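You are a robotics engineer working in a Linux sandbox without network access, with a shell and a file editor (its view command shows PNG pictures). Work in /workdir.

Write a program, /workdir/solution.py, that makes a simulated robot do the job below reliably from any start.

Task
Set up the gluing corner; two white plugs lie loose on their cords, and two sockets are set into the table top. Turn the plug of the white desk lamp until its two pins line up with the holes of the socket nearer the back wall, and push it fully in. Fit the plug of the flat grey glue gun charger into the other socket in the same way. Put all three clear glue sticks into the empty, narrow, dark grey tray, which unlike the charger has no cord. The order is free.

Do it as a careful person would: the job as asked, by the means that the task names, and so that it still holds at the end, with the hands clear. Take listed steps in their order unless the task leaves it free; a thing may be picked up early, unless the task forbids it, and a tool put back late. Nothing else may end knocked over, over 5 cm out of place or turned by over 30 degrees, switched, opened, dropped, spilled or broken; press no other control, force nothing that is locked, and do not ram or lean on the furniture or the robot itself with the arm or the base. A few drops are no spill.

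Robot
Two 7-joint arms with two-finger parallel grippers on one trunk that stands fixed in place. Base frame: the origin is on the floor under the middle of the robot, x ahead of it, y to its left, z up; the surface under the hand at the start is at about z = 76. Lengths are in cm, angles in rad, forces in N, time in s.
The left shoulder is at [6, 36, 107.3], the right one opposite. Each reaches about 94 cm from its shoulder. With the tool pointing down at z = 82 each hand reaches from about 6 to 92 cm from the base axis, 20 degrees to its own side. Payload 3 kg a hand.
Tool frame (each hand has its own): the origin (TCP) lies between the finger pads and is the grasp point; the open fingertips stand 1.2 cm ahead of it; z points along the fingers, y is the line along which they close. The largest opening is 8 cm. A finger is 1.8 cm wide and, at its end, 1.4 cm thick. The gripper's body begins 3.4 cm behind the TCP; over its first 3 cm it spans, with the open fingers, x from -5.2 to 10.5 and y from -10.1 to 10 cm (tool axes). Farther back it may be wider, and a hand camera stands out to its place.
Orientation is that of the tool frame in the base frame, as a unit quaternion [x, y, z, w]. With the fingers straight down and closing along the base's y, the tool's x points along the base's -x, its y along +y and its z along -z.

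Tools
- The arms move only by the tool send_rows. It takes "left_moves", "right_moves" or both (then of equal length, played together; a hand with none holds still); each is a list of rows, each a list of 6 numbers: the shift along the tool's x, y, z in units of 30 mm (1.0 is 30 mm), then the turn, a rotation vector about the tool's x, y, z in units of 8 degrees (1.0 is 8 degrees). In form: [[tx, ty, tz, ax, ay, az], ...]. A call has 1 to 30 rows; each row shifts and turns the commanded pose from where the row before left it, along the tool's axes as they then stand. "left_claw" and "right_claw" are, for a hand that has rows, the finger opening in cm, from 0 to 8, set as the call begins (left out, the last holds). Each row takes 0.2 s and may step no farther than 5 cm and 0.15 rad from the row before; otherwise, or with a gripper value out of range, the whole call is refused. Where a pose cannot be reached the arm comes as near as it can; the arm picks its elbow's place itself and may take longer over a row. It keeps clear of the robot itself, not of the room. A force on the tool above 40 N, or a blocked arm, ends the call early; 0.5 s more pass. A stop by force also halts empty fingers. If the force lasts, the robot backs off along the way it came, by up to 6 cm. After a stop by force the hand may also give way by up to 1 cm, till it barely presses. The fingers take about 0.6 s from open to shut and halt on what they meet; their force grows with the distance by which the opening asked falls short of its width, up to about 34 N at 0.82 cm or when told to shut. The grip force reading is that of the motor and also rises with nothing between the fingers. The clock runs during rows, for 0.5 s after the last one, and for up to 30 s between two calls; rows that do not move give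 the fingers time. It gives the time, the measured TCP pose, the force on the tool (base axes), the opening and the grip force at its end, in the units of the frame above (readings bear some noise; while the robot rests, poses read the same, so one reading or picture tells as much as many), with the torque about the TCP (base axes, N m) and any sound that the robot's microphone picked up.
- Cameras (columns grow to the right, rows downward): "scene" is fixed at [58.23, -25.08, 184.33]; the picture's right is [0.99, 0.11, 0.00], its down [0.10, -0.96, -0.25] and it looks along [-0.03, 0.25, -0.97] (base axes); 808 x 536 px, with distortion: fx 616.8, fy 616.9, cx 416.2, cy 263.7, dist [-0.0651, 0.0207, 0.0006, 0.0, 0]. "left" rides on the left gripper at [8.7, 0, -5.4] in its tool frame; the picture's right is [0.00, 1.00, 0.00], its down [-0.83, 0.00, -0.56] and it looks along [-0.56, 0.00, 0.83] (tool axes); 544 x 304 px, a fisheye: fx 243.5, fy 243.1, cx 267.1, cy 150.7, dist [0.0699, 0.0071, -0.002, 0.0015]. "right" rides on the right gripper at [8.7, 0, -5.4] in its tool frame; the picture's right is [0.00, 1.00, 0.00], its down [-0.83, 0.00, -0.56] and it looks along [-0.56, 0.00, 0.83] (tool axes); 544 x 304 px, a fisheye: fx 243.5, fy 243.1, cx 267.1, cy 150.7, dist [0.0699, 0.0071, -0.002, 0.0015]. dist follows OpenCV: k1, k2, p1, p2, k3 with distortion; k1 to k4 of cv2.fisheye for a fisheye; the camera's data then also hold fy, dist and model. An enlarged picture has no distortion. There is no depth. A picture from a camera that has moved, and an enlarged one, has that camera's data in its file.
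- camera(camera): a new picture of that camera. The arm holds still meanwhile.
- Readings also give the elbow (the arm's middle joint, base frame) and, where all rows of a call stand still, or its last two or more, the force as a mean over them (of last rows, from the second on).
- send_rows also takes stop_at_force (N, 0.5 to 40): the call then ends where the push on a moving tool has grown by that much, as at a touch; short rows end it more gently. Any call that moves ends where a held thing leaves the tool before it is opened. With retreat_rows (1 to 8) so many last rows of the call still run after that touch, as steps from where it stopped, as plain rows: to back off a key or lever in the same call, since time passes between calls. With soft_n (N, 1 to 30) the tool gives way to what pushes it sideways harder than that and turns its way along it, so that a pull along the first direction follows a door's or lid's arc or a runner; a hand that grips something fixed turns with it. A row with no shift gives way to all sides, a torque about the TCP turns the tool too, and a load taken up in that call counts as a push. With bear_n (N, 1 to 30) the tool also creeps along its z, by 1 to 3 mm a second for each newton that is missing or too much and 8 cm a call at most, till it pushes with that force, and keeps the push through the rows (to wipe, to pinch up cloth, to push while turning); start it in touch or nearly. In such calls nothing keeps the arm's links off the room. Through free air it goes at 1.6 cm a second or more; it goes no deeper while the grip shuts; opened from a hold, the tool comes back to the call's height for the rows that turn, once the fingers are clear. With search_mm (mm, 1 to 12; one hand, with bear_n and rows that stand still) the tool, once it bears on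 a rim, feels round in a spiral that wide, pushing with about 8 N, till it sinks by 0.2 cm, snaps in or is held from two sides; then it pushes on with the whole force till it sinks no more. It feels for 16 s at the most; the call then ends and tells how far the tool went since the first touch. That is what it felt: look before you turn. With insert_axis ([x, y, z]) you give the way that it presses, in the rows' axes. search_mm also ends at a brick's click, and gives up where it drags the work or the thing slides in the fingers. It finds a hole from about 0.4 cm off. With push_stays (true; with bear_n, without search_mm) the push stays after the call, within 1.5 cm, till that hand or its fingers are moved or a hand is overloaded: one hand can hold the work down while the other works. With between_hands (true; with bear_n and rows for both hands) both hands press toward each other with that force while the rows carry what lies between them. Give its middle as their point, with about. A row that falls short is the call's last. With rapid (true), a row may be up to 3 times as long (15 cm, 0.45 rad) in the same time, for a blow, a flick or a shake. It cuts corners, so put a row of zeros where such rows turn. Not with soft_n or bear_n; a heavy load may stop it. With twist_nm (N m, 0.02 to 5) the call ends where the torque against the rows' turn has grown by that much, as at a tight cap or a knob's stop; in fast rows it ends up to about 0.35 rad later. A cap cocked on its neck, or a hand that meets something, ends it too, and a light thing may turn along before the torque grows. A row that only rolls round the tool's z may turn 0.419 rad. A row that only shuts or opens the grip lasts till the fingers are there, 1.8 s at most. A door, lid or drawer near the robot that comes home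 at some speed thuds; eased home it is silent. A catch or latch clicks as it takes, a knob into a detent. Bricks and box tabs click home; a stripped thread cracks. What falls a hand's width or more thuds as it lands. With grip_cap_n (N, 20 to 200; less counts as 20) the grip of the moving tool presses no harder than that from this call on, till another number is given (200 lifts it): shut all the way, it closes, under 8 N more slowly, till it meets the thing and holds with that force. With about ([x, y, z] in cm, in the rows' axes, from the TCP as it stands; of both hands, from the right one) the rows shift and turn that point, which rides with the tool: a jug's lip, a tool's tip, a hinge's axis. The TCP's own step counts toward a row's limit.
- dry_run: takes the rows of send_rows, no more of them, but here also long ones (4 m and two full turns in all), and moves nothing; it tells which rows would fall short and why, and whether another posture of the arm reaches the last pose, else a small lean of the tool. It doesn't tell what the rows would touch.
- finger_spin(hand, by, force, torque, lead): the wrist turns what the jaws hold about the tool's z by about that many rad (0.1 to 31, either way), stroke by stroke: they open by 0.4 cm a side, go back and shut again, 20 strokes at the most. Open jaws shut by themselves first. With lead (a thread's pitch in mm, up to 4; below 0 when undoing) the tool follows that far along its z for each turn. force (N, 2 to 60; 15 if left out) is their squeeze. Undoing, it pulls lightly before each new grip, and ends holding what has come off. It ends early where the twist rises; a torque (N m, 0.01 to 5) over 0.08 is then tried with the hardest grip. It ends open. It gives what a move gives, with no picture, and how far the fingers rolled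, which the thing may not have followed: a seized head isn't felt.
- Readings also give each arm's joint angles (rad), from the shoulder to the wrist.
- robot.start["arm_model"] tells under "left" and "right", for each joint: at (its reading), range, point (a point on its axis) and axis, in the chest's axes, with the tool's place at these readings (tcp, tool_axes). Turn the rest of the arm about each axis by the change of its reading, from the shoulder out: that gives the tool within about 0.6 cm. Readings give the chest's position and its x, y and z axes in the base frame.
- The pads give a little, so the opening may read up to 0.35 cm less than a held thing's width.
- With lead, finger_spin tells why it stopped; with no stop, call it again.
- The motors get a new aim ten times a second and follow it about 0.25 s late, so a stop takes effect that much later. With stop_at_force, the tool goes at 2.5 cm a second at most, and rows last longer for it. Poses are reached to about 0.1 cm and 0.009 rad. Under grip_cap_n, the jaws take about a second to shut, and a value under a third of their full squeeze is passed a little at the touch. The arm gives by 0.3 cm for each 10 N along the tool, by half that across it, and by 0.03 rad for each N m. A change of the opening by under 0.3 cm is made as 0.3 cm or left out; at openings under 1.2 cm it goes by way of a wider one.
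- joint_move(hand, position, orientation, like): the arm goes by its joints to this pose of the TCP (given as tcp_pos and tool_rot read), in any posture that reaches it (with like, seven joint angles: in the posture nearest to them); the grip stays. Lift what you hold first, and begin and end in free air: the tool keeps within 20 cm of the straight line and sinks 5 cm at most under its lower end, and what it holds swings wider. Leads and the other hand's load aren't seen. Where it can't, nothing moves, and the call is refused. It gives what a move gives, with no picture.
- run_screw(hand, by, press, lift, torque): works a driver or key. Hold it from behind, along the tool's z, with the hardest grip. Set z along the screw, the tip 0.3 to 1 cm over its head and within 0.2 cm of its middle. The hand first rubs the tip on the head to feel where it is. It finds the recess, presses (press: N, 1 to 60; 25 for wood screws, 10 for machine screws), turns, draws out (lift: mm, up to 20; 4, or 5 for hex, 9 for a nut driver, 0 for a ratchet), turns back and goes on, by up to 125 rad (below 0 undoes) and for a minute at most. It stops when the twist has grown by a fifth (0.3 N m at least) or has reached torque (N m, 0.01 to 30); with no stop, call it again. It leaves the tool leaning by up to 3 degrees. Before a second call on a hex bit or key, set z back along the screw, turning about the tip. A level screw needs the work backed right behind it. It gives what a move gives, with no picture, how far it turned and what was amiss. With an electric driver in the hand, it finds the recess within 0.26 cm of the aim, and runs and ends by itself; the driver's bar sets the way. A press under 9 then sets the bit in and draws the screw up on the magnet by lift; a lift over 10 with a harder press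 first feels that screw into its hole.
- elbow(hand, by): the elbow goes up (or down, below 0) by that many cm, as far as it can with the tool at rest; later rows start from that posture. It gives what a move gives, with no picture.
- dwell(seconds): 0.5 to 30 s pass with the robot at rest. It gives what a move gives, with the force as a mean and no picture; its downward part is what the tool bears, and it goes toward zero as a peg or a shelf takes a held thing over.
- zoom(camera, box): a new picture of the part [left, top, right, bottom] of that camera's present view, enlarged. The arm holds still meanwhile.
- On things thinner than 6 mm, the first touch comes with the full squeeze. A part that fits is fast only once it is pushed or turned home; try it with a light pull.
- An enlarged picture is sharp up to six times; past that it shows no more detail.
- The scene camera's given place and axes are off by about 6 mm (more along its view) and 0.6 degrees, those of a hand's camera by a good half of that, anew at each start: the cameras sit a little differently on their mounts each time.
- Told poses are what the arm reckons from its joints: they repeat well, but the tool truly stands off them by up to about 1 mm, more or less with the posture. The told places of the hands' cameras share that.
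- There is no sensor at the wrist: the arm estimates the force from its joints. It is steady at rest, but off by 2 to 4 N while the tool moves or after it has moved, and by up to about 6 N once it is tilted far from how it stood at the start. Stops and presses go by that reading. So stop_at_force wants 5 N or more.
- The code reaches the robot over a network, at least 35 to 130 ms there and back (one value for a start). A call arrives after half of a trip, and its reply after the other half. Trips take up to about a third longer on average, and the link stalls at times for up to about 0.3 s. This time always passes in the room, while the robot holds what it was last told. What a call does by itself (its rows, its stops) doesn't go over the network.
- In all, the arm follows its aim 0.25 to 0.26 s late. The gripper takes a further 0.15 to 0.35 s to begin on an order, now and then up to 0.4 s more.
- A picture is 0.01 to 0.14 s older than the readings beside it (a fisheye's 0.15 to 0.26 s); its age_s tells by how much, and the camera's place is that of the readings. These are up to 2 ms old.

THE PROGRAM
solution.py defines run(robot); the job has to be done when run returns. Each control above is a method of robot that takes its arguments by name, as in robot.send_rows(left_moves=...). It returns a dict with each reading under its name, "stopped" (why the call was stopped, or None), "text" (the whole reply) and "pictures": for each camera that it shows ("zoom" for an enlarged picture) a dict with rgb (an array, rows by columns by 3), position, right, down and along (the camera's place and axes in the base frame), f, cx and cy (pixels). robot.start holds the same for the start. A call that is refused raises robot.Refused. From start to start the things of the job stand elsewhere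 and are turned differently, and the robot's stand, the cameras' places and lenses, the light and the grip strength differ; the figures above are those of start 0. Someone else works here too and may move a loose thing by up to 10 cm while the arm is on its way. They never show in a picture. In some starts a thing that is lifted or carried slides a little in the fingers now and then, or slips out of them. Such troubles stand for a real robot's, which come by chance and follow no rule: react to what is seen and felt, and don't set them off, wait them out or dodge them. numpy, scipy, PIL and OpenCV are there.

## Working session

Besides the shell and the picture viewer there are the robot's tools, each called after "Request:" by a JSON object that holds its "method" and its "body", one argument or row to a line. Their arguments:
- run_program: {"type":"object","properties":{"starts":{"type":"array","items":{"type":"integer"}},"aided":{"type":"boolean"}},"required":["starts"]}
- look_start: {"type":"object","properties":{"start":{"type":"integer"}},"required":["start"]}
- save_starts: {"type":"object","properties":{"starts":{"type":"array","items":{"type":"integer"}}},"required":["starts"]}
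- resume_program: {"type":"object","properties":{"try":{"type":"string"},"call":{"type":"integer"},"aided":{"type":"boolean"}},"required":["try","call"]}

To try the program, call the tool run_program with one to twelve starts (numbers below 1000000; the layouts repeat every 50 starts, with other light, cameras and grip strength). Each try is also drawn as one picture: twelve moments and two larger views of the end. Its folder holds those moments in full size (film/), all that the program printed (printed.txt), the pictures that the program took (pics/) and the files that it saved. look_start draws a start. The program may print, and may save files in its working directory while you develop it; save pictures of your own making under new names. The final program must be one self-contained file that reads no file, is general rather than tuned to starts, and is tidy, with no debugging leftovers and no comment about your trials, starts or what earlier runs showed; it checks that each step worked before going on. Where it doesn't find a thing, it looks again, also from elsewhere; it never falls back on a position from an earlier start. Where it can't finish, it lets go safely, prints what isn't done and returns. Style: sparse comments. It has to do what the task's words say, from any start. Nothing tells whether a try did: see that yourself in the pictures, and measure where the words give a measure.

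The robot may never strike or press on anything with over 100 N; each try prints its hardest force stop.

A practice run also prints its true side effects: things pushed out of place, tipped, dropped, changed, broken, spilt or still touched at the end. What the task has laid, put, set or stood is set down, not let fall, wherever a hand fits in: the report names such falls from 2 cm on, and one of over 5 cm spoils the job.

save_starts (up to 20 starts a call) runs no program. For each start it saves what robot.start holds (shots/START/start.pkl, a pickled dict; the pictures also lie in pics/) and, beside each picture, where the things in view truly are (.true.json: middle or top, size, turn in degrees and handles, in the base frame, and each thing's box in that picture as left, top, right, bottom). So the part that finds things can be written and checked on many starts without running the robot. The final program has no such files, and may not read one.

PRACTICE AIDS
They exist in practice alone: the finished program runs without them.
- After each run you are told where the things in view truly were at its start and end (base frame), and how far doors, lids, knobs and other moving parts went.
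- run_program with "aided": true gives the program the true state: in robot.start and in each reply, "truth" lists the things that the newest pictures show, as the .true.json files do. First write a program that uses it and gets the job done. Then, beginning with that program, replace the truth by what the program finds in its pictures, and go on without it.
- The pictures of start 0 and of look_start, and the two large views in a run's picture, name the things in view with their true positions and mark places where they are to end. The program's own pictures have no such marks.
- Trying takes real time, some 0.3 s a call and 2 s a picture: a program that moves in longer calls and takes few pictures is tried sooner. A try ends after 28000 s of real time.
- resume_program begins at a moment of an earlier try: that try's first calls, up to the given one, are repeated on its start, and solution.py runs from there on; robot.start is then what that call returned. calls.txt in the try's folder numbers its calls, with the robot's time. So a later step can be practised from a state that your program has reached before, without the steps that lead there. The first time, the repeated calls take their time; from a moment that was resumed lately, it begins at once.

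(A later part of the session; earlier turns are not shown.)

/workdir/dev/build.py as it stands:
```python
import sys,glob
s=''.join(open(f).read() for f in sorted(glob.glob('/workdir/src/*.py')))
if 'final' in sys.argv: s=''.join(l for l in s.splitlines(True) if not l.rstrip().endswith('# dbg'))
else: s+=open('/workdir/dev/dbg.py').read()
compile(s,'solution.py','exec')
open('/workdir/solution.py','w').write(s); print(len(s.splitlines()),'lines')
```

```bash
cd /workdir && cat src/h_plan.py
```

```text
# ---------------------------------------------------------------- planning

BLOCKED = 50.0
HOVER = 7.0
TRANSIT_Z = TABLE_Z + 17
NOWHERE = np.full(3, np.nan)


class Block:
    """An upright box, its upright edges rounded, that the arms keep clear of."""

    def __init__(self, pose, low, high, rounding=0.0):
        self.pose = Pose(pose.world(np.add(low, high) / 2), pose.frame)
        self.half, self.rounding = np.subtract(high, low) / 2, rounding

    def distance(self, points):
        x, y, z = np.moveaxis(np.abs(self.pose.local(points)) - self.half, -1, 0)
        x, y = x + self.rounding, y + self.rounding
        flat = np.hypot(np.maximum(x, 0), np.maximum(y, 0)) + np.minimum(np.maximum(x, y), 0) - self.rounding
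        return np.hypot(np.maximum(flat, 0), np.maximum(z, 0)) + np.minimum(np.maximum(flat, z), 0)


def clearance(blocks, centres, radii):
    """The least gap between each set of spheres and the table or a block."""
    gaps = centres[..., 2] - TABLE_Z
    for block in blocks:
        gaps = np.minimum(gaps, block.distance(centres))
    return gaps - radii


def hand_cost(blocks, centres, frames, gap, load=None):
    """Grows as the hand comes near something, and is huge where it would touch."""
    balls, radii, body = hand_spheres(gap)
    if load is not None:
        balls = np.concatenate([np.broadcast_to(balls, (len(load), *balls.shape)), load[..., :3]], 1)
        radii = np.concatenate([radii, load[0, :, 3]])
    gaps = clearance(blocks, balls @ inv(frames) + centres[:, None], radii)
    return crowding(gaps[:, :body].min(1), 1.5) + crowding(gaps[:, body:].min(1), 0.4)


def crowding(gap, wanted):
    return 2 * np.maximum(1 - gap / wanted, 0) ** 2 + (gap < 0) * (BLOCKED - 20 * gap)


def play(chain, joints, paths, blocks, gap, load=None):
    """Runs paths through the arm model; returns their costs and the postures they end in."""
    effort, risk, miss = np.zeros((3, len(paths)))
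    for leg, (a, b) in enumerate(zip(paths.swapaxes(0, 1)[:-1], paths.swapaxes(0, 1)[1:])):
        for point in np.linspace(a, b, step_count(a, b, 4.0, 0.22) + 1)[1:]:
            frames, before = waypoint_frame(point), joints
            joints, error = chain.track(joints, point[:, :3], frames)
            effort += np.abs(joints - before) @ [1, 1, 1, 1, 0.6, 0.6, 0.4]
            miss = np.maximum(miss, error)
            if leg:
                cost = hand_cost(blocks, point[:, :3], frames, gap, load if leg < paths.shape[1] - 2 else None)
                risk = np.maximum(risk, cost + crowding(clearance(blocks, *chain.links(joints)).min(1), 2.5))
    limit = np.minimum(joints - chain.low, chain.high - joints).min(1)
    return 0.1 * effort + risk + 6 * np.maximum(0.25 - limit, 0) + (miss > 0.4) * (BLOCKED + miss), joints


def both_ways(turn):
    turn = wrap(turn)
    return turn, turn - 2 * np.pi * np.where(turn < 0, -1, 1)


def wrist_change(chain, starts, ends):
    """Roughly how far the last joint turns between two waypoints."""
    swing = bearing(ends[..., :3] - chain.shoulder) - bearing(starts[..., :3] - chain.shoulder)
    return wrap(swing) - (ends[..., 5] - starts[..., 5])


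def routes(chain, joints, starts, goals, heights, blocks, gap, load=None, vias=NOWHERE):
    """The best way from each start to its goal: up, across and down. Returns costs, postures, paths.

    An empty hand may turn either way round; a loaded one turns as its goal says, and passes its via point."""
    options, extra = [], []
    turns = goals[:, 5] - starts[:, 5]
    turns = both_ways(turns) if load is None else [turns]
    for turn, (rank, height), inward in itertools.product(turns, enumerate(heights), (0, 1)):
        end = goals.copy()
        end[:, 5] = starts[:, 5] + turn
        up, over = starts.copy(), end.copy()
        up[:, 2] = np.maximum(starts[:, 2], height)
        over[:, 2] = np.maximum(end[:, 2], height)
        via = (up + over) / 2
        if inward:
            out = via[:, :2] - chain.shoulder[:2]
            via[:, :2] = chain.shoulder[:2] + unit(out) * np.clip(norm(out) - 6, 45, 62 if load is None else 90)[:, None]
            via[:, 5] = over[:, 5] if load is None else via[:, 5]
        via[:, :2] = np.where(np.isnan(vias), via[:, :3], vias)[:, :2]
        options.append(np.stack([starts, up, via, over, end], 1))
        extra.append(np.full(len(starts), 0.3 * rank + 0.3 * inward))
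    paths, costs = np.concatenate(options), np.concatenate(extra)
    owner = np.tile(np.arange(len(starts)), len(options))
    ends = joints[owner]
    likely = chain.overturn(ends[:, 6] + wrist_change(chain, paths[:, 0], paths[:, -1])) < 1.0
    costs[~likely] = np.inf
    if likely.any():
        played, ends[likely] = play(chain, ends[likely], paths[likely], blocks, gap,
                                    None if load is None else load[owner[likely]])
        costs[likely] += played
    best = costs.reshape(len(options), -1).argmin(0) * len(starts) + np.arange(len(starts))
    return costs[best], ends[best], paths[best]


class Goal(Pose):
    """A place for a thing and the turn that leads there.

    A plug's goal belongs to an ending and, if the plug is pivoted there, has the way the tool's x must face."""

    def __init__(self, pose, cost, turn, ending=None, facing=(0, 0, 0)):
        super().__init__(pose.centre, pose.frame)
        self.cost, self.turn, self.ending, self.facing = cost, turn, ending, np.array(facing, float)
        self.via = ending.via if ending else NOWHERE


def goals_at(thing, pose, cost=0.0):
    turns = both_ways(bearing(pose.frame[:, 0]) - bearing(thing.frame[:, 0]))
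    return [Goal(pose, cost + 0.1 * turn ** 2, turn) for turn in turns]


def gathered(things, *names):
    return [np.array([getattr(thing, name) for thing in things], float) for name in names]


class Handling:
    """How a kind of thing is held: grasps in its own frame, finger openings, covering spheres, carrying heights."""

    def __init__(self, grasps, opening, release, spheres, lifts):
        self.grasps, self.opening, self.release = grasps, opening, release
        self.spheres, self.lifts = np.array(spheres, float), lifts

    def load(self, centres, frames):
        """The covering spheres in the tool frames of these grasps."""
        balls = (self.spheres[:, :3] - centres[:, None]) @ frames
        return np.concatenate([balls, np.broadcast_to(self.spheres[:, 3:], (*balls.shape[:2], 1))], -1)


def tip_depth(pitch):
    """How far the fingertips reach below the TCP when the tool leans."""
    return 1.2 * np.cos(pitch) + 0.9 * abs(np.sin(pitch))


def pinches(axes, pitches, offsets, offset_cost, height):
    """Grasps along level axes of a thing, the TCP's height given by lean and offset; their score is a cost."""
    return [Pose(heading(axis) * offset + UP * height(pitch, offset), tool_frame(axis + flip, pitch),
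                 1.5 * pitch ** 2 + offset_cost * abs(offset) ** 3)
            for axis in np.radians(axes) for flip in (0, np.pi) for pitch in np.radians(pitches) for offset in offsets]


PLUG_SPHERES = [(0, 0, 0, 2.3), (0, 0, -2.2, 0.9), (0, -2.8, 0.15, 0.5)]
PLUG = Handling(pinches([90], (-30, -20, -10, 0, 10, 18, 25, 32, 39, 45, 51), (-1.5, -1.1, -0.6, 0, 0.6, 1.1, 1.5),
                        1.5, lambda pitch, offset: 0.7 - 0.25 * abs(offset)), 5.8, 4.8, PLUG_SPHERES, (82.5, 85.5))
PLUG_CORNERS = Handling(pinches([32, 45, 57, 90, 123, 135, 148], (0, 20, 32, 42, 52), (-1.0, 0, 1.0),
                                1.0, lambda pitch, offset: 0.4), 7.0, 7.0, PLUG_SPHERES, (80.5, 83.5))
STICK = Handling(pinches([0], (-15, 0, 15, 30, 42), (-3.5, -2, 0, 2, 3.5), 0.06,
                         lambda pitch, offset: tip_depth(pitch) - 0.22),
                 2.6, 1.2, [(x, 0, 0, 0.4) for x in (-4.7, -2.3, 2.3, 4.7)], (81.3, 85.0, 92.0))
STICK_NARROW, STICK_ASKEW = (Handling(STICK.grasps, opening, STICK.release, STICK.spheres, STICK.lifts)
                             for opening in (1.5, 5.0))
LEANS, MOST_LEAN = np.radians(np.arange(-24, 49, 3.0)), np.radians(53)


def stretch_cost(spare):
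    cost = 2 * np.maximum(1 - spare / 4, 0) ** 2 + 6 * np.maximum(1 - spare / 0.9, 0) ** 2
    return np.where(spare > -0.2, cost, np.inf)


def standing_cost(arm, blocks, centres, frames, gap):
    costs = stretch_cost(arm.chain.spare_reach(centres, frames))
    costs[frames[:, 2, 2] > -np.cos(MOST_LEAN)] = np.inf
    near = costs < BLOCKED
    if near.any():
        costs[near] += hand_cost(blocks, centres[near], frames[near], gap)
    return costs


def lean_costs(arm, blocks, points, facing):
    """The tool's frames for all leans, facing one way, and the cost of each at each of some close points."""
    frames = tool_frame(np.full(len(LEANS), bearing(facing)), LEANS)
    room = hand_cost(blocks, np.tile(points.mean(0), (len(LEANS), 1)), frames, PLUG.release)
    return frames, 1.5 * LEANS ** 2 + room + stretch_cost(arm.chain.spare_reach(points[:, None], frames))


def placings(arm, blocks, handling, grasps, starts, goals):
    """For each grasp, held at its start, and each goal: the cost of being there and the tool's waypoint."""
    centres, frames, costs, turns, facings = gathered(goals, "centre", "frame", "cost", "turn", "facing")
    grasp_centres, grasp_frames = gathered(grasps, "centre", "frame")
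    centres, frames = centres + turned(frames, grasp_centres[:, None]), frames @ grasp_frames[:, None]
    places = waypoint(centres, frames)
    places[..., 5] = starts[:, 5:] + turns + wrap(places[..., 5] - starts[:, 5:] - turns)
    wrist = arm.joints[6] + wrist_change(arm.chain, arm.point, starts)
    middle = (arm.chain.low[6] + arm.chain.high[6]) / 2
    wrist = (middle + wrap(wrist - middle))[:, None] + wrist_change(arm.chain, starts[:, None], places)
    costs = np.where((dot(frames[..., 0], facings) >= 0) & (arm.chain.overturn(wrist) < 0.7), costs, np.inf)
    for k, goal in enumerate(goals):
        if goal.facing.any():
            costs[:, k] += lean_costs(arm, blocks, goal.ending.seat.world(grasp_centres), goal.facing)[1].min(1)
    open_ = costs < BLOCKED
    costs[open_] += standing_cost(arm, blocks, centres[open_] + 0.4 * UP, frames[open_], handling.release)
    return costs, places


def pairings(arm, blocks, handling, thing, goals, skew=0.0, container=()):
    """The grasps that can be taken, with their waypoints, and their costs and waypoints at each goal."""
    centres, frames, costs = gathered(handling.grasps, "centre", "frame", "score")
    centres, frames = thing.world(centres), yawed(skew) @ thing.frame @ frames
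    costs += standing_cost(arm, [*blocks, *container], centres, frames, handling.opening)
    costs += 0.2 * max(-arm.side * thing.centre[1] - 0.2 * thing.centre[0], 0)
    open_ = np.flatnonzero(costs < BLOCKED)
    if not len(open_):
        return [], np.zeros((0, 6)), np.zeros((0, len(goals))), None
    grasps, picks = [handling.grasps[k] for k in open_], waypoint(centres[open_], frames[open_])
    there, places = placings(arm, blocks, handling, grasps, picks, goals)
    return grasps, picks, costs[open_, None] + there, places


Plan = collections.namedtuple("Plan", "cost arm handling grasp skew goal")


def plan_move(arms, blocks, handling, thing, goals, skews=(0.0,), limit=BLOCKED, container=()):
    """The best plan for moving a thing, or None.

    Fingers that close at a skew turn the thing square. The container's blocks count only at the grasp."""
    best = Plan(limit, None, None, None, None, None)
    for skew, arm in itertools.product(skews, arms):
        grasps, picks, costs, places = pairings(arm, blocks, handling, thing, goals, skew, container)
        costs = costs + 20 * skew ** 2 + (skew != 0)
        order = np.argsort(costs, axis=None)
        for first in range(0, min(240, len(order)), 40):
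            g, k = np.unravel_index(order[first:first + 40], costs.shape)
            hopeful = costs[g, k] + 0.5 < best.cost
            if not hopeful.any():
                break
            g, k = g[hopeful], k[hopeful]
            used, which = np.unique(g, return_inverse=True)
            coming, joints, _ = plan_travel(arm, blocks, picks[used], handling.opening)
            total = costs[g, k] + coming[which]
            open_ = total < best.cost
            if not open_.any():
                continue
            g, k = g[open_], k[open_]
            load = handling.load(*gathered([grasps[i] for i in g], "centre", "frame"))
            total = total[open_] + routes(arm.chain, joints[which[open_]], picks[g], places[g, k], handling.lifts,
                                          blocks, handling.release, load, gathered(goals, "via")[0][k])[0]
            i = total.argmin()
            if total[i] < best.cost:
                best = Plan(total[i], arm, handling, grasps[g[i]], skew, goals[k[i]])
    return best if best.arm else None


def plan_carry(arm, blocks, handling, grasp, goals):
    """The best goal for a thing that is held, and the path of the tool there."""
    (costs,), (ends,) = placings(arm, blocks, handling, [grasp], arm.point[None], goals)
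    k = np.argsort(costs)[:32]
    k = k[costs[k] < BLOCKED]
    if not len(k):
        return None, None
    load = np.repeat(handling.load(grasp.centre[None], grasp.frame[None]), len(k), 0)
    ways, _, paths = routes(arm.chain, np.tile(arm.joints, (len(k), 1)), np.tile(arm.point, (len(k), 1)),
                            ends[k], handling.lifts, blocks, handling.release, load, gathered(goals, "via")[0][k])
    best = (costs[k] + ways).argmin()
    if costs[k[best]] + ways[best] > 20: dump("carry", joints=arm.joints, name=arm.name, tool=arm.pose, path=paths[best], load=load[0], blocks=[(b.pose, b.half, b.rounding) for b in blocks])  # dbg
    note("carry cost", costs[k[best]], ways[best], "turn", np.degrees(paths[best, -1, 5] - paths[best, 0, 5]))  # dbg
    return (goals[k[best]], paths[best]) if costs[k[best]] + ways[best] < BLOCKED else (None, None)


def plan_press(arm, blocks, point):
    """The tool's pose with its shut fingertips on a point, and the place of their lowest edge in its frame."""
    azimuths, leans = (part.ravel() for part in np.meshgrid(np.arange(24) * np.pi / 12, np.radians(np.arange(-20, 51, 10))))
    frames, tips = tool_frame(azimuths, leans), np.stack([-0.8 * np.sign(leans), 0 * leans, 0 * leans + 1.2], -1)
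    centres = point - turned(frames, tips)
    costs = leans ** 2 + standing_cost(arm, blocks, centres - 0.5 * UP, frames, 0.0)
    k = np.argsort(costs)[:40]
    costs = costs[k] + plan_travel(arm, blocks, waypoint(centres[k] + 3 * UP, frames[k]), 0.0)[0]
    best = k[costs.argmin()]
    return (Pose(centres[best], frames[best]), tips[best]) if costs.min() < BLOCKED else (None, None)


def plan_travel(arm, blocks, targets, gap):
    """Costs, end postures and paths of the empty hand going to each of these waypoints."""
    near = norm((targets[:, :3] - arm.pose.centre)[:, :2]).min() < 6
    heights = (TABLE_Z + 9, TRANSIT_Z) if near else (TRANSIT_Z, TRANSIT_Z + 9)
    return routes(arm.chain, np.tile(arm.joints, (len(targets), 1)), np.tile(arm.point, (len(targets), 1)),
                  targets, heights, blocks, gap)
```

```bash
cd /workdir && sed -n 300,328p src/j_job.py; cat src/i_scene.py
```

```text
        if not moves:
            return []
        trail = cord.carry(np.array(moves))
        lasting = cord.ends(cord.release(trail[-1]))[:, 0] - cord.ends(cord.rest)[:, 0]
        efforts = norm(np.multiply(moves, [0.3, 0.3, 1])) + scene.upset(name, cord, trail)
        goals = []
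        for k in np.argsort(efforts):
            poses = [Pose(plug.centre + move * [1, 1, 0], yawed(move[2]) @ plug.frame) for move in (lasting[k], moves[k])]
            costs = []
            for pose in poses:
                if sum(costs) < BLOCKED:
                    costs.append(pairings(arm, blocks, PLUG, pose, self.plug_goals(endings, pose))[2].min(initial=np.inf))
            if sum(costs) < BLOCKED:
                goals.append(Goal(poses[1], np.mean(costs) + efforts[k] + 8, moves[k][2]))
                if len(goals) == 24:
                    break
        return goals

    def plan_plug(self, blocks, name, endings, plug):
        arms = self.rig.arms[:1]
        skews = np.radians([0, -11, 11, -22, 22])
        plan = plan_move(arms, blocks, self.handlings[name], plug, self.plug_goals(endings, plug), skews)
        if plan and plan.cost < 22:
            return plan
        goals = self.handier_goals(arms[0], blocks, name, endings, plug)
        return goals and plan_move(arms, blocks, PLUG_CORNERS, plug, goals, limit=plan.cost if plan else BLOCKED) or plan

    def connect(self, name):
        """Takes a plug to its socket and pushes it home."""
# ---------------------------------------------------------------- the scene

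PLUGS = ("lamp", "charger")
CABINET_Z = TABLE_Z + 12


class Survey(list):
    """Pictures from one camera, to which a closer one is added where they show a place badly."""

    def __init__(self, camera, views):
        super().__init__(views)
        self.camera = camera

    def showing(self, point, radius, detail=0.1):
        def margin(view):
            px = view.project(point)
            return min(np.minimum(px, view.size - px).min() * view.pixel(point), radius)
        view = max(self, key=lambda view: margin(view) - 20 * view.pixel(point))
        if margin(view) < min(radius, margin(self[0]) - 1) or view.pixel(point) > detail:
            if margin(self[0]) > 0 and self.camera:
                view = self.camera.zoom(point, radius)
                self.append(view)
        return view


def flat_gap(pose, half, points):
    """Level distance of points from a thing's footprint."""
    return box_distance(((points - pose.centre) @ yawed(bearing(pose.frame[:, 0])))[..., :2], half[:2])


Ending = collections.namedtuple("Ending", "seat cost start turn via")


def best_of(things, least):
    return max((thing for thing in things if thing.score > least), key=lambda thing: thing.score, default=None)


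class Scene:
    """What is known of the table: its frame lies at the far socket, x toward the wall."""

    def __init__(self, table):
        self.place(table)
        self.tray = None
        self.devices, self.plugs, self.cords, self.sticks = {}, {}, {}, []
        self.homes, self.mirages = {}, []

    def place(self, table):
        self.table = table
        self.sockets = {"lamp": table, "charger": Pose(table.world([-SOCKET_SPACING, 0, 0]), table.frame)}

    def seated(self, name):
        return name in self.homes and self.plugs.get(name) is self.homes[name]

    def moved(self, name, plug):
        """Notes where a hand left a plug; the light charger follows its cord and has to be found anew."""
        self.plugs[name] = self.homes.get(name, plug)
        if name == "charger":
            self.devices.pop(name, None)

    def area(self):
        """Points spread over the part of the table where the work lies."""
        u, v = np.meshgrid(np.arange(-76, 9, 2.0), np.arange(-12, 63, 2.0))
        return self.table.world(np.stack([u, v, 0 * u], -1)[(u < -24) | (v < 35)])

    def on_table(self, points, margin):
        u, v, _ = np.moveaxis(self.table.local(points), -1, 0)
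        return (u > -72 - margin) & (u < 7.5 + margin) & (v > -8 - margin) & ((u < -22) | (v < 35))

    def outlet(self, name):
        return self.devices[name].world(OUTLET[name]) if name in self.devices else None

    def charger_gap(self, points):
        return flat_gap(self.devices["charger"], CHARGER_HALF, points).min() if "charger" in self.devices else np.inf

    def blocks(self, *without):
        table = self.table
        blocks = [Block(table, (8.5, -100, -5), (30, 100, 100)),
                  Block(table, (-37, -100, -50), (10, -14.5, 12)),
                  Block(table, (-9, -50, 0), (9, -19, 40)),
                  Block(table, (-16, 37, -1), (8, 75, 13)),
                  Block(table, (-59.4, 59, -1), (-53.7, 72, 12.2)),
                  Block(table, (-58.4, 55.6, 6.5), (-54.7, 60, 12.2), 1.5)]
        blocks += [Block(socket, (-4.2, -4.2, -1), (4.2, 4.2, 0)) for socket in self.sockets.values()]
        if "lamp" in self.devices:
            lamp = self.devices["lamp"]
            blocks += [Block(lamp, (-8, -8, 0), (8, 8, 3.0), 8), Block(lamp, (-1.6, -1.6, 0), (1.6, 1.6, 42), 1.6),
                       Block(lamp, (-3, -32, 33), (12, 3, 45))]
        if "charger" in self.devices and "charger" not in without:
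            blocks.append(Block(self.devices["charger"], -CHARGER_HALF, CHARGER_HALF + [0, 0, 0.3]))
        if self.tray and "tray" not in without:
            blocks.append(Block(self.tray, -TRAY_HALF, TRAY_HALF))
        return blocks + [Block(plug, (-1.8, -2.8, -3), PLUG_HALF, 0.5) for name, plug in self.plugs.items()
                         if name + " plug" not in without]

    def floor(self, points):
        """The height of what a plug would stand on at these places."""
        plates = np.min([flat_gap(socket, PLATE_HALF, points) for socket in self.sockets.values()], 0)
        return np.where(plates < 0, PLATE_Z, TABLE_Z)

    def doubt(self, thing):
        """How often a closer look has shown nothing at this thing's place."""
        return sum(norm((thing.centre - place)[:2]) < 2.5 for place in self.mirages)

    def vacant(self, blocks, point, radius):
        point = np.r_[point[:2], TABLE_Z + 0.5]
        return self.on_table(point, -radius) and min(block.distance(point) for block in blocks) > radius

    def read_boxes(self, views):
        """Finds the tray and the charger; one that is hidden now keeps its last place."""
        top = table_view(views, self.table, TABLE_Z + 1, 0.2)
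        trays, chargers = [], []
        for box in box_candidates(top, self.on_table(top.grid(), 2))[:3]:
            view = views.showing(box.centre, 8)
            trays.append(fit_tray(view, box, (1, 1)))
            chargers.append(fit_charger(view, box))
            trays[-1].score += box.score + 0.5 * box.dark - 1.5 * max(chargers[-1].score - 0.4, 0)
            chargers[-1].score += box.score
        note("boxes", [t.score for t in trays], [c.score for c in chargers])  # dbg
        self.tray = best_of(trays, 1.3) or self.tray
        charger = best_of([box for box in chargers if not self.tray or norm(box.centre - self.tray.centre) > 6], 0.95)
        if charger:
            self.devices["charger"] = charger

    def read_lamp(self, views):
        lamps = []
        for floor, across in ((TABLE_Z, (-14, 45)), (CABINET_Z, (-45, -10))):
            lamps += lamp_candidates(table_view(views, self.table, floor + 2, 0.2, (-50, 9), across))
        note("lamps", [(self.table.local(l.centre).round(1).tolist(), round(np.degrees(bearing(self.table.frame.T @ l.frame[:, 0]))), l.score) for l in lamps])  # dbg
        lamp, known = best_of(lamps, 0.62), self.devices.get("lamp")
        if lamp and not (known and norm(lamp.centre - known.centre) < 0.5):
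            self.devices["lamp"] = lamp

    def plugs_in(self, views):
        """What looks like a plug in these pictures; a seated one is given its seat's pose."""
        top = table_view(views, self.table, TABLE_Z + 3.3, 0.12, (-62, 9), (-14, 38))
        for name, socket in self.sockets.items():
            if name in self.homes and views[0].shows(socket.centre, 20):
                if fit_plugged(views.showing(socket.centre, 5), socket).score < 0.22:
                    del self.homes[name]
        found = list(self.homes.values())
        found += [plug for plug in self.plugs.values() if plug not in found and not views[0].shows(plug.centre)]
        for guess in plug_candidates(top, self.on_table(top.grid(), 3), 7):
            if all(norm((guess.centre - other.centre)[:2]) > 2.5 for other in found):
                plug = fit_plug(views.showing(guess.centre, 4), guess.centre, 0.8, self.floor)
                if plug.score > 0.25 and all(norm(plug.centre - other.centre) > 2.5 for other in found):
                    found.append(Pose(plug.centre, plug.frame, plug.score + 0.5 * guess.score - 0.15 * self.doubt(plug)))
        found = sorted(found, key=lambda plug: -plug.score)[:4]
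        return [plug for plug in found if plug.score > found[0].score - 0.45]

    def read_plugs(self, views):
        """Finds the plugs and tells them apart by following their cords."""
        found = self.plugs_in(views)
        top = table_view(views, self.table, TABLE_Z + 1, 0.08, (-66, 9), (-14, 40))
        maps, grid = cord_maps(top), top.grid()
        covered = ~(self.on_table(grid, -0.5) & top.seen)
        if "charger" in self.devices:
            covered |= flat_gap(self.devices["charger"], CHARGER_HALF, grid) < 0.4
        for plug in found:
            covered |= flat_gap(plug, PLUG_HALF, views[0].at_height(grid, plug.centre[2])) < 0.6
        options = {name: [(-21.0, None, None)] for name in PLUGS}
        for plug in found:
            steps = trace_cord(top, maps, covered, plug.world(SLEEVE_END), -plug.frame[:, 1], 25)
            for name in PLUGS:
                outlet = self.outlet(name)
                score, path = (-10.0, np.zeros((0, 3))) if outlet is None else cord_to(
                    steps, views[0].at_height(outlet, top.origin[2]), CORD_LENGTH[name])
                score = max(score, -15) + 25 * (min(plug.score, 0.95) - 0.85) - 5 * max(self.drag(name, plug) - 5, 0)
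                if plug is self.homes.get(name):
                    score = max(score, -15) + (10 if len(self.homes) == 1 else 100)
                elif name in self.plugs:
                    score += max(5 - 0.5 * norm((plug.centre - self.plugs[name].centre)[:2]), 0)
                options[name].append((score, plug, path))
        note("plugs", [(self.table.local(p.centre)[:2].round().tolist(), round(p.score, 2), round(a[0], 1), round(b[0], 1), len(a[2]) / 2, len(b[2]) / 2) for p, a, b in zip(found, options["lamp"][1:], options["charger"][1:])])  # dbg
        pair = max((pair for pair in itertools.product(*options.values())
                    if pair[0][1] is None or pair[0][1] is not pair[1][1]), key=lambda pair: pair[0][0] + pair[1][0])
        self.plugs = {name: plug for name, (_, plug, _) in zip(PLUGS, pair) if plug}
        self.cords = {name: path for name, (_, plug, path) in zip(PLUGS, pair) if plug}

    def cord(self, name):
        """The model of a plug's cord; where its device is unknown, the cord is taken to run straight."""
        plug = self.plugs[name]
        device = self.devices.get(name) or Pose(plug.world([0, -CORD_LENGTH[name] - 8, 0]), plug.frame @ yawed(np.pi / 2))
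        return Cord(name, plug, self.cords[name], device)

    def upset(self, name, cord, trail):
        """The cost of where a cord drags or pushes its device on these ways."""
        joints = cord.joints(trail)
        device = joints[:, :, -1]
        moved = norm(device - device[0]).max(0)
        if name not in self.devices or name == "lamp":
            return (name in self.devices) * 3 * np.maximum(moved - 0.5, 0)
        discs = device[:, :, None] + (joints[:, :, -2] - device)[:, :, None] * np.array([[-0.45], [0], [0.45]])
        sink = lambda gaps, room: np.maximum(room - gaps.min(-1), 0)
        cost = 0.12 * moved
        for block in self.blocks(name, name + " plug"):
            depth = sink(block.distance(discs), CHARGER_HALF[1])
            cost += depth.max(0) - depth[0]
        inset = self.table.local(device)[..., 1] + 8
        cost += 1.2 * np.maximum(min(inset[0, 0], 11) - inset.min(0), 0) + 20 * (inset.min(0) < 4)
        wanted = [(self.sockets[name].centre, 2.5)]
        if not self.seated("lamp") and "lamp" in self.plugs:
            wanted += [(self.sockets["lamp"].centre, 2.5), (self.plugs["lamp"].centre, 1.0)]
            wanted += [(point, 0.15) for point in self.cords["lamp"][::6]]
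        return cost + sum(weight * sink(norm((discs[-1] - place)[..., :2]), 8) for place, weight in wanted)

    def endings(self, name, shoulder):
        """The ways to seat a plug, straight or by a detour, rated by where its cord and its device come to lie."""
        plug, socket, cord = self.plugs[name], self.sockets[name], self.cord(name)
        seats = [Pose(socket.world(SEATED), socket.frame @ yawed(quarter), 1.0) for quarter in (np.pi / 2, -np.pi / 2)]
        ways = [way for seat in seats for way in goals_at(plug, seat)]
        blocks = self.blocks(name + " plug", "charger")
        vias = [socket.world(far * heading(k * np.pi / 6)) for far in (7, 13, 19, 25) for k in range(12)]
        vias = np.array([(plug.centre + socket.centre) / 2]
                        + [via for via in vias if self.vacant(blocks, via, 3.5) and norm((via - shoulder)[:2]) < 80])
        turns = np.repeat([way.turn / 2 for way in ways], len(vias))
        legs = [np.c_[np.tile(shift[:, :2], (len(ways), 1)), turns] for shift in (vias - plug.centre, socket.centre - vias)]
        trail = cord.carry(*legs)
        line = cord.joints(trail[-1])[:, 2:-1]
        costs = self.upset(name, cord, trail) + 2 * cord.strain(trail[-1]) + 0.2 * turns ** 2
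        for other, place in self.sockets.items():
            weight = 14 if other == name else 3 * (not self.seated(other))
            costs += weight * np.clip(1 - flat_gap(place, PLUG_HALF[1::-1], line).min(1) / 2, 0, 1) ** 2
        detours = norm(legs[0][:, :2]) + norm(legs[1][:, :2]) - norm((socket.centre - plug.centre)[:2])
        costs = (costs + 0.1 * detours + 2 * (detours > 0.01)).reshape(len(ways), -1)
        globals()["DEBUG"] = cord, trail.reshape(len(trail), len(ways), len(vias), -1), costs  # dbg
        note("endings", costs.min(), [(round(np.degrees(w.turn)), row[0], row.min(), self.table.local(vias[row.argmin()])[:2]) for w, row in zip(ways, costs)])  # dbg
        return [Ending(Pose(way.centre, way.frame, 1.0), row[k] - costs.min(), plug, way.turn, vias[k] if k else NOWHERE)
                for way, row in zip(ways, costs) for k in {0, row.argmin()}]

    def drag(self, name, plug):
        """How far the cord would have to drag its device for the plug to stand at this pose."""
        outlet = self.outlet(name)
        return 0.0 if outlet is None else max(norm(plug.world([0, -5.3, 0]) - outlet) + 2.5 - CORD_LENGTH[name], 0)

    def bare(self, points):
        """Where nothing known lies on the table."""
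        free = self.on_table(points, 1.0)
        things = [(self.tray, TRAY_HALF), (self.devices.get("charger"), CHARGER_HALF)]
        things += [(plug, PLUG_HALF + 1) for plug in self.plugs.values()]
        things += [(socket, PLATE_HALF) for socket in self.sockets.values()]
        for thing, half in things:
            if thing:
                free &= flat_gap(thing, half, points) > 0.7
        if "lamp" in self.devices:
            free &= norm((points - self.devices["lamp"].centre)[..., :2]) > 9.5
        cords = np.concatenate([np.zeros((1, 3)), *self.cords.values()])
        return free & (cKDTree(cords[:, :2]).query(points[..., :2], distance_upper_bound=2)[0] > 1.2)

    def sticks_in(self, top, views, count, known=()):
        """Likely sticks lying in a top view, the surest first."""
        sticks = []
        for guess in (*known, *stick_candidates(top, self.bare(top.grid()), np.radians(np.arange(0, 180, 2.5)), count)):
            stick = fit_stick(views.showing(guess.centre, 7), guess)
            line = stick.world(np.outer(np.arange(-4, 5), [1, 0, 0]))
            stick.score *= min(guess.score / 0.55, 1) * min(self.bare(line).mean() + 0.35, 1) * 0.7 ** self.doubt(stick)
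            if any(box and flat_gap(box, TRAY_HALF, line).max() < 2.4 for box in (self.tray, self.devices.get("charger"))):
                stick.score *= 0.5
            sticks.append(stick)
        note("sticks", [(self.table.local(s.centre)[:2].round(1).tolist(), round(float(s.score), 2)) for s in sticks])  # dbg
        return sorted((stick for stick in sticks if stick.score > 0.45), key=lambda stick: -stick.score)

    def read_sticks(self, views, least):
        top = table_view(views, self.table, TABLE_Z + STICK_RADIUS, 0.1, (-76, -24), (-12, 64))
        self.sticks = [stick for stick in self.sticks_in(top, views, 8) if stick.score > least]
```

```bash
cd /workdir && cat src/f_cord.py src/g_robot.py
```

```text
# ---------------------------------------------------------------- cords

CORD_LENGTH = {"lamp": 21.5, "charger": 19.5}
CORD_STEP = 0.5
CORD_TURNS = 32
OUTLET = {"lamp": np.array([0.5, 8.0, 0.6]), "charger": np.array([5.9, 0, -0.4])}


def cord_maps(top):
    """For each direction, how much each place looks like a light cord running that way."""
    reach = int(0.9 / top.step)
    y, x = np.mgrid[-reach:reach + 1, -reach:reach + 1] * top.step
    maps = []
    for angle in np.arange(CORD_TURNS // 2) * 2 * np.pi / CORD_TURNS:
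        along, across = x * np.cos(angle) + y * np.sin(angle), y * np.cos(angle) - x * np.sin(angle)
        bands = [np.exp(-0.5 * ((across - at) / width) ** 2 - 0.5 * (along / 0.25) ** 2)
                 for at, width in ((0, 0.12), (-0.42, 0.08), (0.42, 0.08))]
        middle, left, right = (cv2.filter2D(top.grey, -1, band / band.sum()) for band in bands)
        maps.append(np.minimum(middle - left, middle - right))
    maps = np.array(maps)
    best = maps.max(0)
    return np.tanh(np.maximum(maps, 0) / 0.08) * (np.maximum(maps, 0) / (np.maximum(best, 0) + 0.005)) ** 2


def trace_cord(top, maps, covered, start, way, length):
    """The likeliest paths of a cord from a point on, step by step; covered places count as neutral."""
    px, turn = top.pixels(start)[None], np.array([bearing(way) - top.angle])
    gain, steps = np.zeros(1), []
    bends = np.array([-0.9, -0.6, -0.4, -0.2, 0, 0.2, 0.4, 0.6, 0.9, np.pi])
    cost = np.minimum(1.2 * bends ** 2 + 0.2 * np.abs(bends), 3.0)
    size = np.array(top.grey.shape[::-1])
    for _ in range(int(length / CORD_STEP)):
        parent = np.repeat(np.arange(len(px)), len(bends))
        turn = (turn[:, None] + bends).ravel()
        px = px[parent] + heading(turn)[:, :2] * CORD_STEP / top.step
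        column, row = np.clip(np.rint(px).astype(int), 0, size - 1).T
        k = np.rint(turn / (2 * np.pi) * CORD_TURNS).astype(int) % CORD_TURNS
        look = maps[k % len(maps), row, column]
        look = np.where(covered[row, column], np.maximum(look, 0.35), look)
        gain = (gain[:, None] - cost).ravel() + 2 * (np.minimum(look, 0.6) - 0.6)
        order = np.argsort(-gain)
        cell = (np.rint(px[order] * top.step / 0.25) @ [1, 1000] * CORD_TURNS + k[order]).astype(int)
        keep = order[np.sort(np.unique(cell, return_index=True)[1])[:6000]]
        px, turn, gain = px[keep], turn[keep], gain[keep]
        steps.append((top.world(px), turn + top.angle, gain, parent[keep]))
    return steps


def cord_to(steps, end, full):
    """The traced path that best ends at a point after about a cord's length, with its score."""
    options = []
    for n, (points, _, gain, _) in enumerate(steps):
        length = (n + 1) * CORD_STEP
        value = gain - 4 * np.maximum(norm((points - end)[:, :2]) - 0.8, 0)
        value -= max(full - 1.5 - length, 0) + 3 * max(length - full, 0)
        options.append((value.max(), n, value.argmax()))
    score, n, k = max(options)
    path = []
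    for points, _, _, parent in steps[n::-1]:
        path.append(points[k])
        k = parent[k]
    return score, np.array(path[::-1])


class Cord:
    """A plug, its cord and its device as a level chain whose joints spring back to their present bends.

    A state is the plug's place and the bearings of the links."""

    LINKS, HELD, FRICTION = 11, 30.0, {"plug": 0.01, "lamp": 0.3, "charger": 0.03}

    def __init__(self, name, plug, path, device):
        points = np.concatenate([[plug.world(SLEEVE_END)], path[:-1], [device.world(OUTLET[name])]])[:, :2]
        along = np.r_[0, np.cumsum(norm(np.diff(points, axis=0)))]
        points = np.stack([np.interp(np.linspace(0, along[-1], self.LINKS + 1), along, x) for x in points.T], 1)
        links = np.diff(np.concatenate([[plug.centre[:2]], points, [device.centre[:2]]]), axis=0)
        self.lengths, self.rest = norm(links), np.r_[plug.centre[:2], np.unwrap(bearing(links))][None]
        self.friction = self.FRICTION[name]
        ends = self.ends(self.rest)
        for growth in [max((CORD_LENGTH[name] - 1.5) / along[-1], 1) ** 0.125] * 8:
            self.lengths[1:-1] *= growth
            self.rest = self.settle(self.rest, ends, [self.HELD] * 2)

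    def joints(self, states):
        first = np.insert(states[..., None, :2], 2, TABLE_Z + 0.5, -1)
        return np.cumsum(np.concatenate([first, self.lengths[:, None] * heading(states[..., 2:])], -2), -2)

    def ends(self, states):
        return np.concatenate([self.joints(states)[:, [0, -1], :2], states[:, [2, -1], None]], 2)

    def strain(self, states):
        return norm(np.diff((states - self.rest)[:, 2:])) ** 2

    def settle(self, states, ends, frictions):
        """Lets the chain spring back as far as friction at its ends allows."""
        size, scale = states.shape[1], np.array([[1, 1, 1.5], [1, 1, 3.5]])
        bend = np.diff(np.eye(size)[2:], axis=0)
        spring, damping = bend.T @ bend, np.diag(0.3 * (np.arange(size) > 1))
        J = np.zeros((len(states), 2, 3, size))
        J[:, :, [0, 1], [0, 1]] = J[:, 0, 2, 2] = J[:, 1, 2, -1] = 1
        for _ in range(6):
            error = (ends - self.ends(states)) * scale
            weight = np.sqrt(np.minimum(frictions / (norm(error) + 0.05), 10))[..., None]
            J[:, 1, :2, 2:] = inv(self.lengths[:, None] * heading(states[:, 2:] + np.pi / 2)[..., :2])
            A = (J * (scale * weight)[..., None]).reshape(-1, 6, size)
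            pull = turned(inv(A), (error * weight).reshape(-1, 6)) - (states - self.rest) @ spring
            states = states + np.linalg.solve(inv(A) @ A + spring + damping, pull[..., None])[..., 0]
        return states

    def carry(self, *legs):
        """The states that the chain goes through while the plug is shifted and turned, leg by leg."""
        trail = [np.repeat(self.rest, len(legs[0]), 0)]
        plug = self.ends(trail[0])[:, 0]
        for move in np.repeat(legs, 20, 0) / 20:
            plug = plug + move
            ends = np.stack([plug, self.ends(trail[-1])[:, 1]], 1)
            trail.append(self.settle(trail[-1], ends, [self.HELD, self.friction]))
        return np.array(trail)

    def release(self, states):
        for _ in range(10):
            states = self.settle(states, self.ends(states), [self.FRICTION["plug"], self.friction])
        return states


# ---------------------------------------------------------------- the robot

class Setback(Exception):
    """A step did not work out; the scene has to be looked at again."""


def waypoint(centre, frame):
    """A tool pose as six numbers: place, lean and azimuth."""
    swing, azimuth = swing_twist(frame)
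    return np.concatenate([centre, swing[..., :2], azimuth[..., None]], -1)


def waypoint_frame(point):
    return from_swing_twist(point[..., 3:] * [1, 1, 0], point[..., 5])


def near_turn(point, other):
    """The same waypoint, its azimuth counted within half a turn of another's."""
    return np.r_[point[:5], other[5] + wrap(point[5] - other[5])]


def step_count(a, b, shift, turn):
    return int(np.ceil(max(norm((b - a)[..., :3]).max() / shift, norm((b - a)[..., 3:]).max() / turn)))


class Rig:
    """Passes calls on to the robot and keeps its latest readings."""

    def __init__(self, robot):
        self.robot, self.state = robot, dict(robot.start)
        self.arms = [Arm(self, "right"), Arm(self, "left")]
        self.overhead = Camera(self, "scene")

    def call(self, name, **arguments):
        try:
            reply = getattr(self.robot, name)(**arguments)
        except self.robot.Refused as refusal:
            raise Setback(f"{name} was refused: {refusal}")
        if "clock" in reply:
            self.state = {key: value for key, value in self.state.items() if "mean" not in key}
            self.state.update(reply)
        note_call(name, arguments, reply)  # dbg
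        return reply


class Camera:
    """Takes pictures and corrects them for the way the camera really sits."""

    def __init__(self, rig, name):
        self.rig, self.name = rig, name
        self.shift, self.turn = np.zeros(3), np.zeros(3)
        self.wide = View(rig.state["pictures"][name])

    def present(self):
        return self.wide.corrected(self.shift, self.turn)

    def picture(self):
        self.wide = View(self.rig.call("camera", camera=self.name)["pictures"][self.name])
        return self.present()

    def enlarge(self, low, high):
        size = self.wide.size
        extent = np.minimum(high - low, size)
        low = np.clip(low, 0, size - extent)
        box = [int(value) for value in (*low, *(low + extent))]
        reply = self.rig.call("zoom", camera=self.name, box=box)
        return View(reply["pictures"]["zoom"]).corrected(self.shift, self.turn)

    def zoom(self, point, radius):
        view = self.present()
        middle = view.project(point)
        if not view.shows(point, -20):
            raise Setback(f"the {self.name} camera does not see the place")
        half = max(radius / norm(point - view.position) * view.focal[0] * 1.1, 45)
        half = half * np.array([1.5 if self.name == "scene" else 1, 1])
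        return self.enlarge(middle - half, middle + half)

    def tiles(self, points, detail):
        """A plain picture, and enlarged ones that cover these points with pixels of about that size."""
        view = self.picture()
        px = view.project(points[view.shows(points, 0)])
        if not len(px):
            return [view]
        side = min(1, detail / view.pixel(points.mean(0))) * view.size
        low, high = px.min(0) - 4, px.max(0) + 4
        counts = np.ceil((high - low) / side).astype(int)
        side = (high - low) / counts
        corners = [low + side * at for at in np.ndindex(*counts)]
        return [view] + [self.enlarge(corner - 5, corner + side + 5) for corner in corners
                         if ((px > corner) & (px < corner + side)).all(1).any()]


class HandCamera(Camera):
    def __init__(self, arm):
        super().__init__(arm.rig, arm.name)
        self.arm, self.calibrated = arm, False
        self.place, self.axes = arm.pose.local(self.wide.position), self.wide.axes @ arm.pose.frame

    def present(self):
        tool = self.arm.pose
        self.wide.position, self.wide.axes = tool.world(self.place), self.axes @ tool.frame.T
        return super().present()

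    def calibrate(self):
        """Finds the camera's mounting error from the edges of the finger pads."""
        if self.calibrated:
            return
        tool, gap = self.arm.pose, self.arm.gap
        view = self.zoom(tool.centre, gap / 2 + 1.8)
        edge_map = EdgeMap(view, tool.centre, gap / 2 + 2.3)
        ends = np.concatenate([(PAD_EDGES + [0, gap / 2, 0]) * [1, side, 1] for side in (-1, 1)])
        share = np.linspace(0.1, 0.9, 6)[:, None, None]
        points = tool.world(ends[:, 0] + share * (ends[:, 1] - ends[:, 0])).reshape(-1, 3)
        tangents = np.tile(unit(ends[:, 1] - ends[:, 0]) @ tool.frame.T, (6, 1))

        def score(x, slack):
            shift, turn = x[:, None, :3] @ view.axes, rot(x[:, 3:] @ view.axes)
            seen_at = (points - view.position - shift) @ turn + view.position
            doubt = norm(x[:, :3] / 0.35) ** 2 + norm(x[:, 3:] / 0.005) ** 2
            return edge_map.support(seen_at, tangents, slack).mean(1) - 0.002 * doubt

        x = np.zeros((5, 6))
        for slack, spread in ((0.2, 0.3), (0.08, 0.1), (0, 0.04)):
            x, values = climb(lambda x: score(x, slack), x, [spread] * 3 + [0.003] * 3, 9, 100)
        note("calibrate", self.name, x[0, :3], np.degrees(x[0, 3:]), values[0])  # dbg
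        if values[0] > 0.4:
            self.shift, self.turn, self.calibrated = x[0, :3], x[0, 3:], True


class Arm:
    def __init__(self, rig, name):
        self.rig, self.name = rig, name
        self.side = 1 if name == "left" else -1
        self.chain = Chain(rig.state["arm_model"][name], np.array(rig.state["chest position"]))
        self.camera = HandCamera(self)
        self.first = {"position": self.reading("tcp_pos").tolist(), "orientation": self.reading("tool_rot").tolist(),
                      "like": self.joints.tolist()}

    def reading(self, key):
        return np.array(self.rig.state[f"{self.name}_{key}"], float)

    @property
    def pose(self):
        return Pose(self.reading("tcp_pos"), Rotation.from_quat(self.reading("tool_rot")).as_matrix())

    @property
    def point(self):
        return waypoint(self.pose.centre, self.pose.frame)

    @property
    def joints(self):
        return self.reading("joint angles")

    @property
    def gap(self):
        return float(self.reading("finger_gap"))

    @property
    def force(self):
        return self.reading("mean force" if f"{self.name}_mean force" in self.rig.state else "ft_force")

    def send(self, rows, claw=None, **options):
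        options[f"{self.name}_moves"] = np.asarray(rows, float).tolist()
        if claw is not None:
            options[f"{self.name}_claw"] = float(claw)
        return self.rig.call("send_rows", **options)

    def grip(self, claw):
        self.send(np.zeros((1, 6)), claw)

    def follow(self, path, claw=None, pace=1.0, **options):
        """Moves through waypoints, the first of which is the present pose; True if it got to the end."""
        points = [path[0]]
        for a, b in zip(path[:-1], path[1:]):
            if norm(b - a) > 1e-4:
                points += list(np.linspace(a, b, step_count(a, b, 4 * pace, 0.13 * pace) + 1)[1:])
        points = np.array(points + points[-1:] * (len(points) == 1))
        while len(points) > 1:
            frames = waypoint_frame(points[:31])
            rows = np.concatenate([turned(inv(frames[:-1]), np.diff(points[:31, :3], axis=0)) / 3,
                                   np.degrees(rotvec(inv(frames[:-1]) @ frames[1:])) / 8], 1)
            reply = self.send(rows, claw, **options)
            if reply["stopped"]:
                return False
            short = re.search(r"out of reach.*?row (\d+)", reply["text"])
            points = points[max(int(short[1]), 1) if short else len(rows):].copy()
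            if short:
                points[0] = near_turn(self.point, points[0])
                if step_count(points[0], points[min(1, len(points) - 1)], 4.9, 0.145) > 1:
                    return False
        return True

    def go(self, centre, frame=None, claw=None, pace=1.0, **options):
        """A short, straight move."""
        goal = waypoint(np.asarray(centre, float), self.pose.frame if frame is None else frame)
        return self.follow([self.point, near_turn(goal, self.point)], claw, pace, **options)

    def unwind(self):
        """Goes back to the arm's first posture, by its joints once the hand is near there."""
        path = np.tile(self.point, (4, 1))
        path[1:, 2], path[2:, :2], path[3, 2] = max(path[0, 2], TRANSIT_Z + 3), self.first["position"][:2], 104
        self.follow(path)
        self.rig.call("joint_move", hand=self.name, **self.first)

    def nudge(self, shift, **options):
        """Shifts the commanded pose, which under load is not the measured one, and rests there."""
        count = int(norm(shift) / 0.3) + 1
        row = np.r_[shift @ self.pose.frame / 3 / count, 0, 0, 0]
        return self.send([row] * count + [np.zeros(6)] * 2, **options)
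```

```bash
cd /workdir && python3 dev/build.py && cat dev/dbg.py && cat dev/sum.sh dev/lg.sh dev/exp.py && ls && df -h . | tail -1
```

```text
2400 lines


import re as _re, time as _time
_S = {"clock": 0, "n": 0, "truth": None, "pic": 0}


def _fmt(x):
    if isinstance(x, np.ndarray): return "[" + " ".join(_fmt(v) for v in x) + "]"
    if isinstance(x, (float, np.floating)): return f"{x:.2f}"
    if isinstance(x, (list, tuple)): return "(" + " ".join(_fmt(v) for v in x) + ")"
    return str(x)


def note(*a):
    with open("log.txt", "a") as f:
        f.write(f"[{_S['n']} {_S['clock']:.0f}s] " + " ".join(_fmt(x) for x in a) + "\n")


def note_call(name, arguments, reply):
    _S["n"] += 1
    _S["clock"] = reply.get("clock", _S["clock"])
    if reply.get("truth"): _S["truth"] = reply["truth"]
    if reply.get("stopped"): note("   stopped:", reply["stopped"][:110])
    for line in reply["text"].split("\n"):
        if name not in ("zoom", "camera") and not line.startswith(("left_", "right_", "chest", "clock", "right joints", "left joints", "stopped in", "stops so far", "hardest press")):
            note("   text:", line[:200])


def check(name, centre, frame=None):
    things = [t for t in _S["truth"] or [] if t["name"].endswith(name) and "centre" in t and t.get("size")]
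    if not things: return
    t = min(things, key=lambda t: norm(np.array(t["centre"]) - centre))
    extra = [] if frame is None else ["yaw err", wrap(np.degrees(bearing(frame[:, 0])) - t["yaw"], 360 if "plug" in name else 180), "tilt", np.degrees(np.arccos(min(frame[2, 2], 1))), "true", t["tilt"]]
    note("      TRUTH", t["name"], "err", centre - t["centre"], "z", t["centre"][2], *extra)


def _plain(x):
    if isinstance(x, View):
        return ("view", {**{k: v for k, v in vars(x).items() if k not in ("rgb", "cache")}, "key": int(x.rgb[::7, ::11].astype(int).sum())})
    if isinstance(x, Pose): return ("pose", (x.centre, x.frame, x.score))
    if isinstance(x, Scene): return ("scene", {k: _plain(v) for k, v in vars(x).items()})
    if isinstance(x, dict): return ("dict", {k: _plain(v) for k, v in x.items()})
    if isinstance(x, (list, tuple)): return ("list", [_plain(v) for v in x])
    return ("raw", x)


def dump(kind, **things):
    import pickle
    with open("dump.pkl", "ab") as f:
        pickle.dump((kind, _S["n"], _S["truth"], _plain(things)), f)
#!/bin/bash
# sum.sh BATCH: steps and setbacks of each run
for d in /workdir/runs/$1*; do echo "== $(basename $d): $(grep "STEP\|SETBACK\|\] pivot \|passed its limit\|left the tool\|press lean\|searched" $d/log.txt | sed 's/^\[\([0-9]*\) [0-9]*s\] */\1:/; s/STEP //; s/SETBACK /!/; s/stopped:.*limit at \([0-9]*\) N.*/\1N/; s/stopped:.*left the tool.*/SLIP/; s/pivot tilt.*/pivot/; s/press lean.*/press/' | tr '\n' ' ')"; grep -h "Not done\|Giving\|Error" $d/printed.txt; done
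#!/bin/bash
# lg.sh RUN [from-pattern]: the plug part of a log
f=$(ls -d /workdir/runs/$1*| head -1)/log.txt
sed -n "/STEP ${2:-\(lamp\|charger\)}/,\$p" $f | grep -v "\] push \|\] boxes\|\] sticks\|\] windings\|TRUTH socket" | sed 's/      TRUTH craft/ T/; s/      TRUTH glue gun/ T/; s/stopped: stopped in//; s/(right hand): the force on the tool//' | cut -c1-${3:-150}
import sys,glob
s=''.join(open(f).read() for f in sorted(glob.glob('/workdir/src/*.py')))+open('/workdir/dev/dbg.py').read()+'''
def tr(J,name,cam="right"):
    J.rig.call("camera",camera=cam)
    t=[t for t in _S["truth"] if t["name"]==name and "centre" in t]
    return t[0] if t else None
def show(J,tag,name,cam="right"):
    t=tr(J,name,cam); a=J.rig.arms[0]
    note(tag,"gap %.2f"%a.gap,"F",a.force,"tool yaw %.0f"%np.degrees(a.point[5]),t and (t["centre"],t["yaw"],t["tilt"])); return t
def setup(robot):
    J=Job(robot); J.find_table(); return J
'''+open(sys.argv[1]).read()
compile(s,'solution.py','exec'); open('/workdir/solution.py','w').write(s)
dev
pics
runs
shots
solution.py
src
start0
/dev/vda        252G  2.6G   79G   4% /
```

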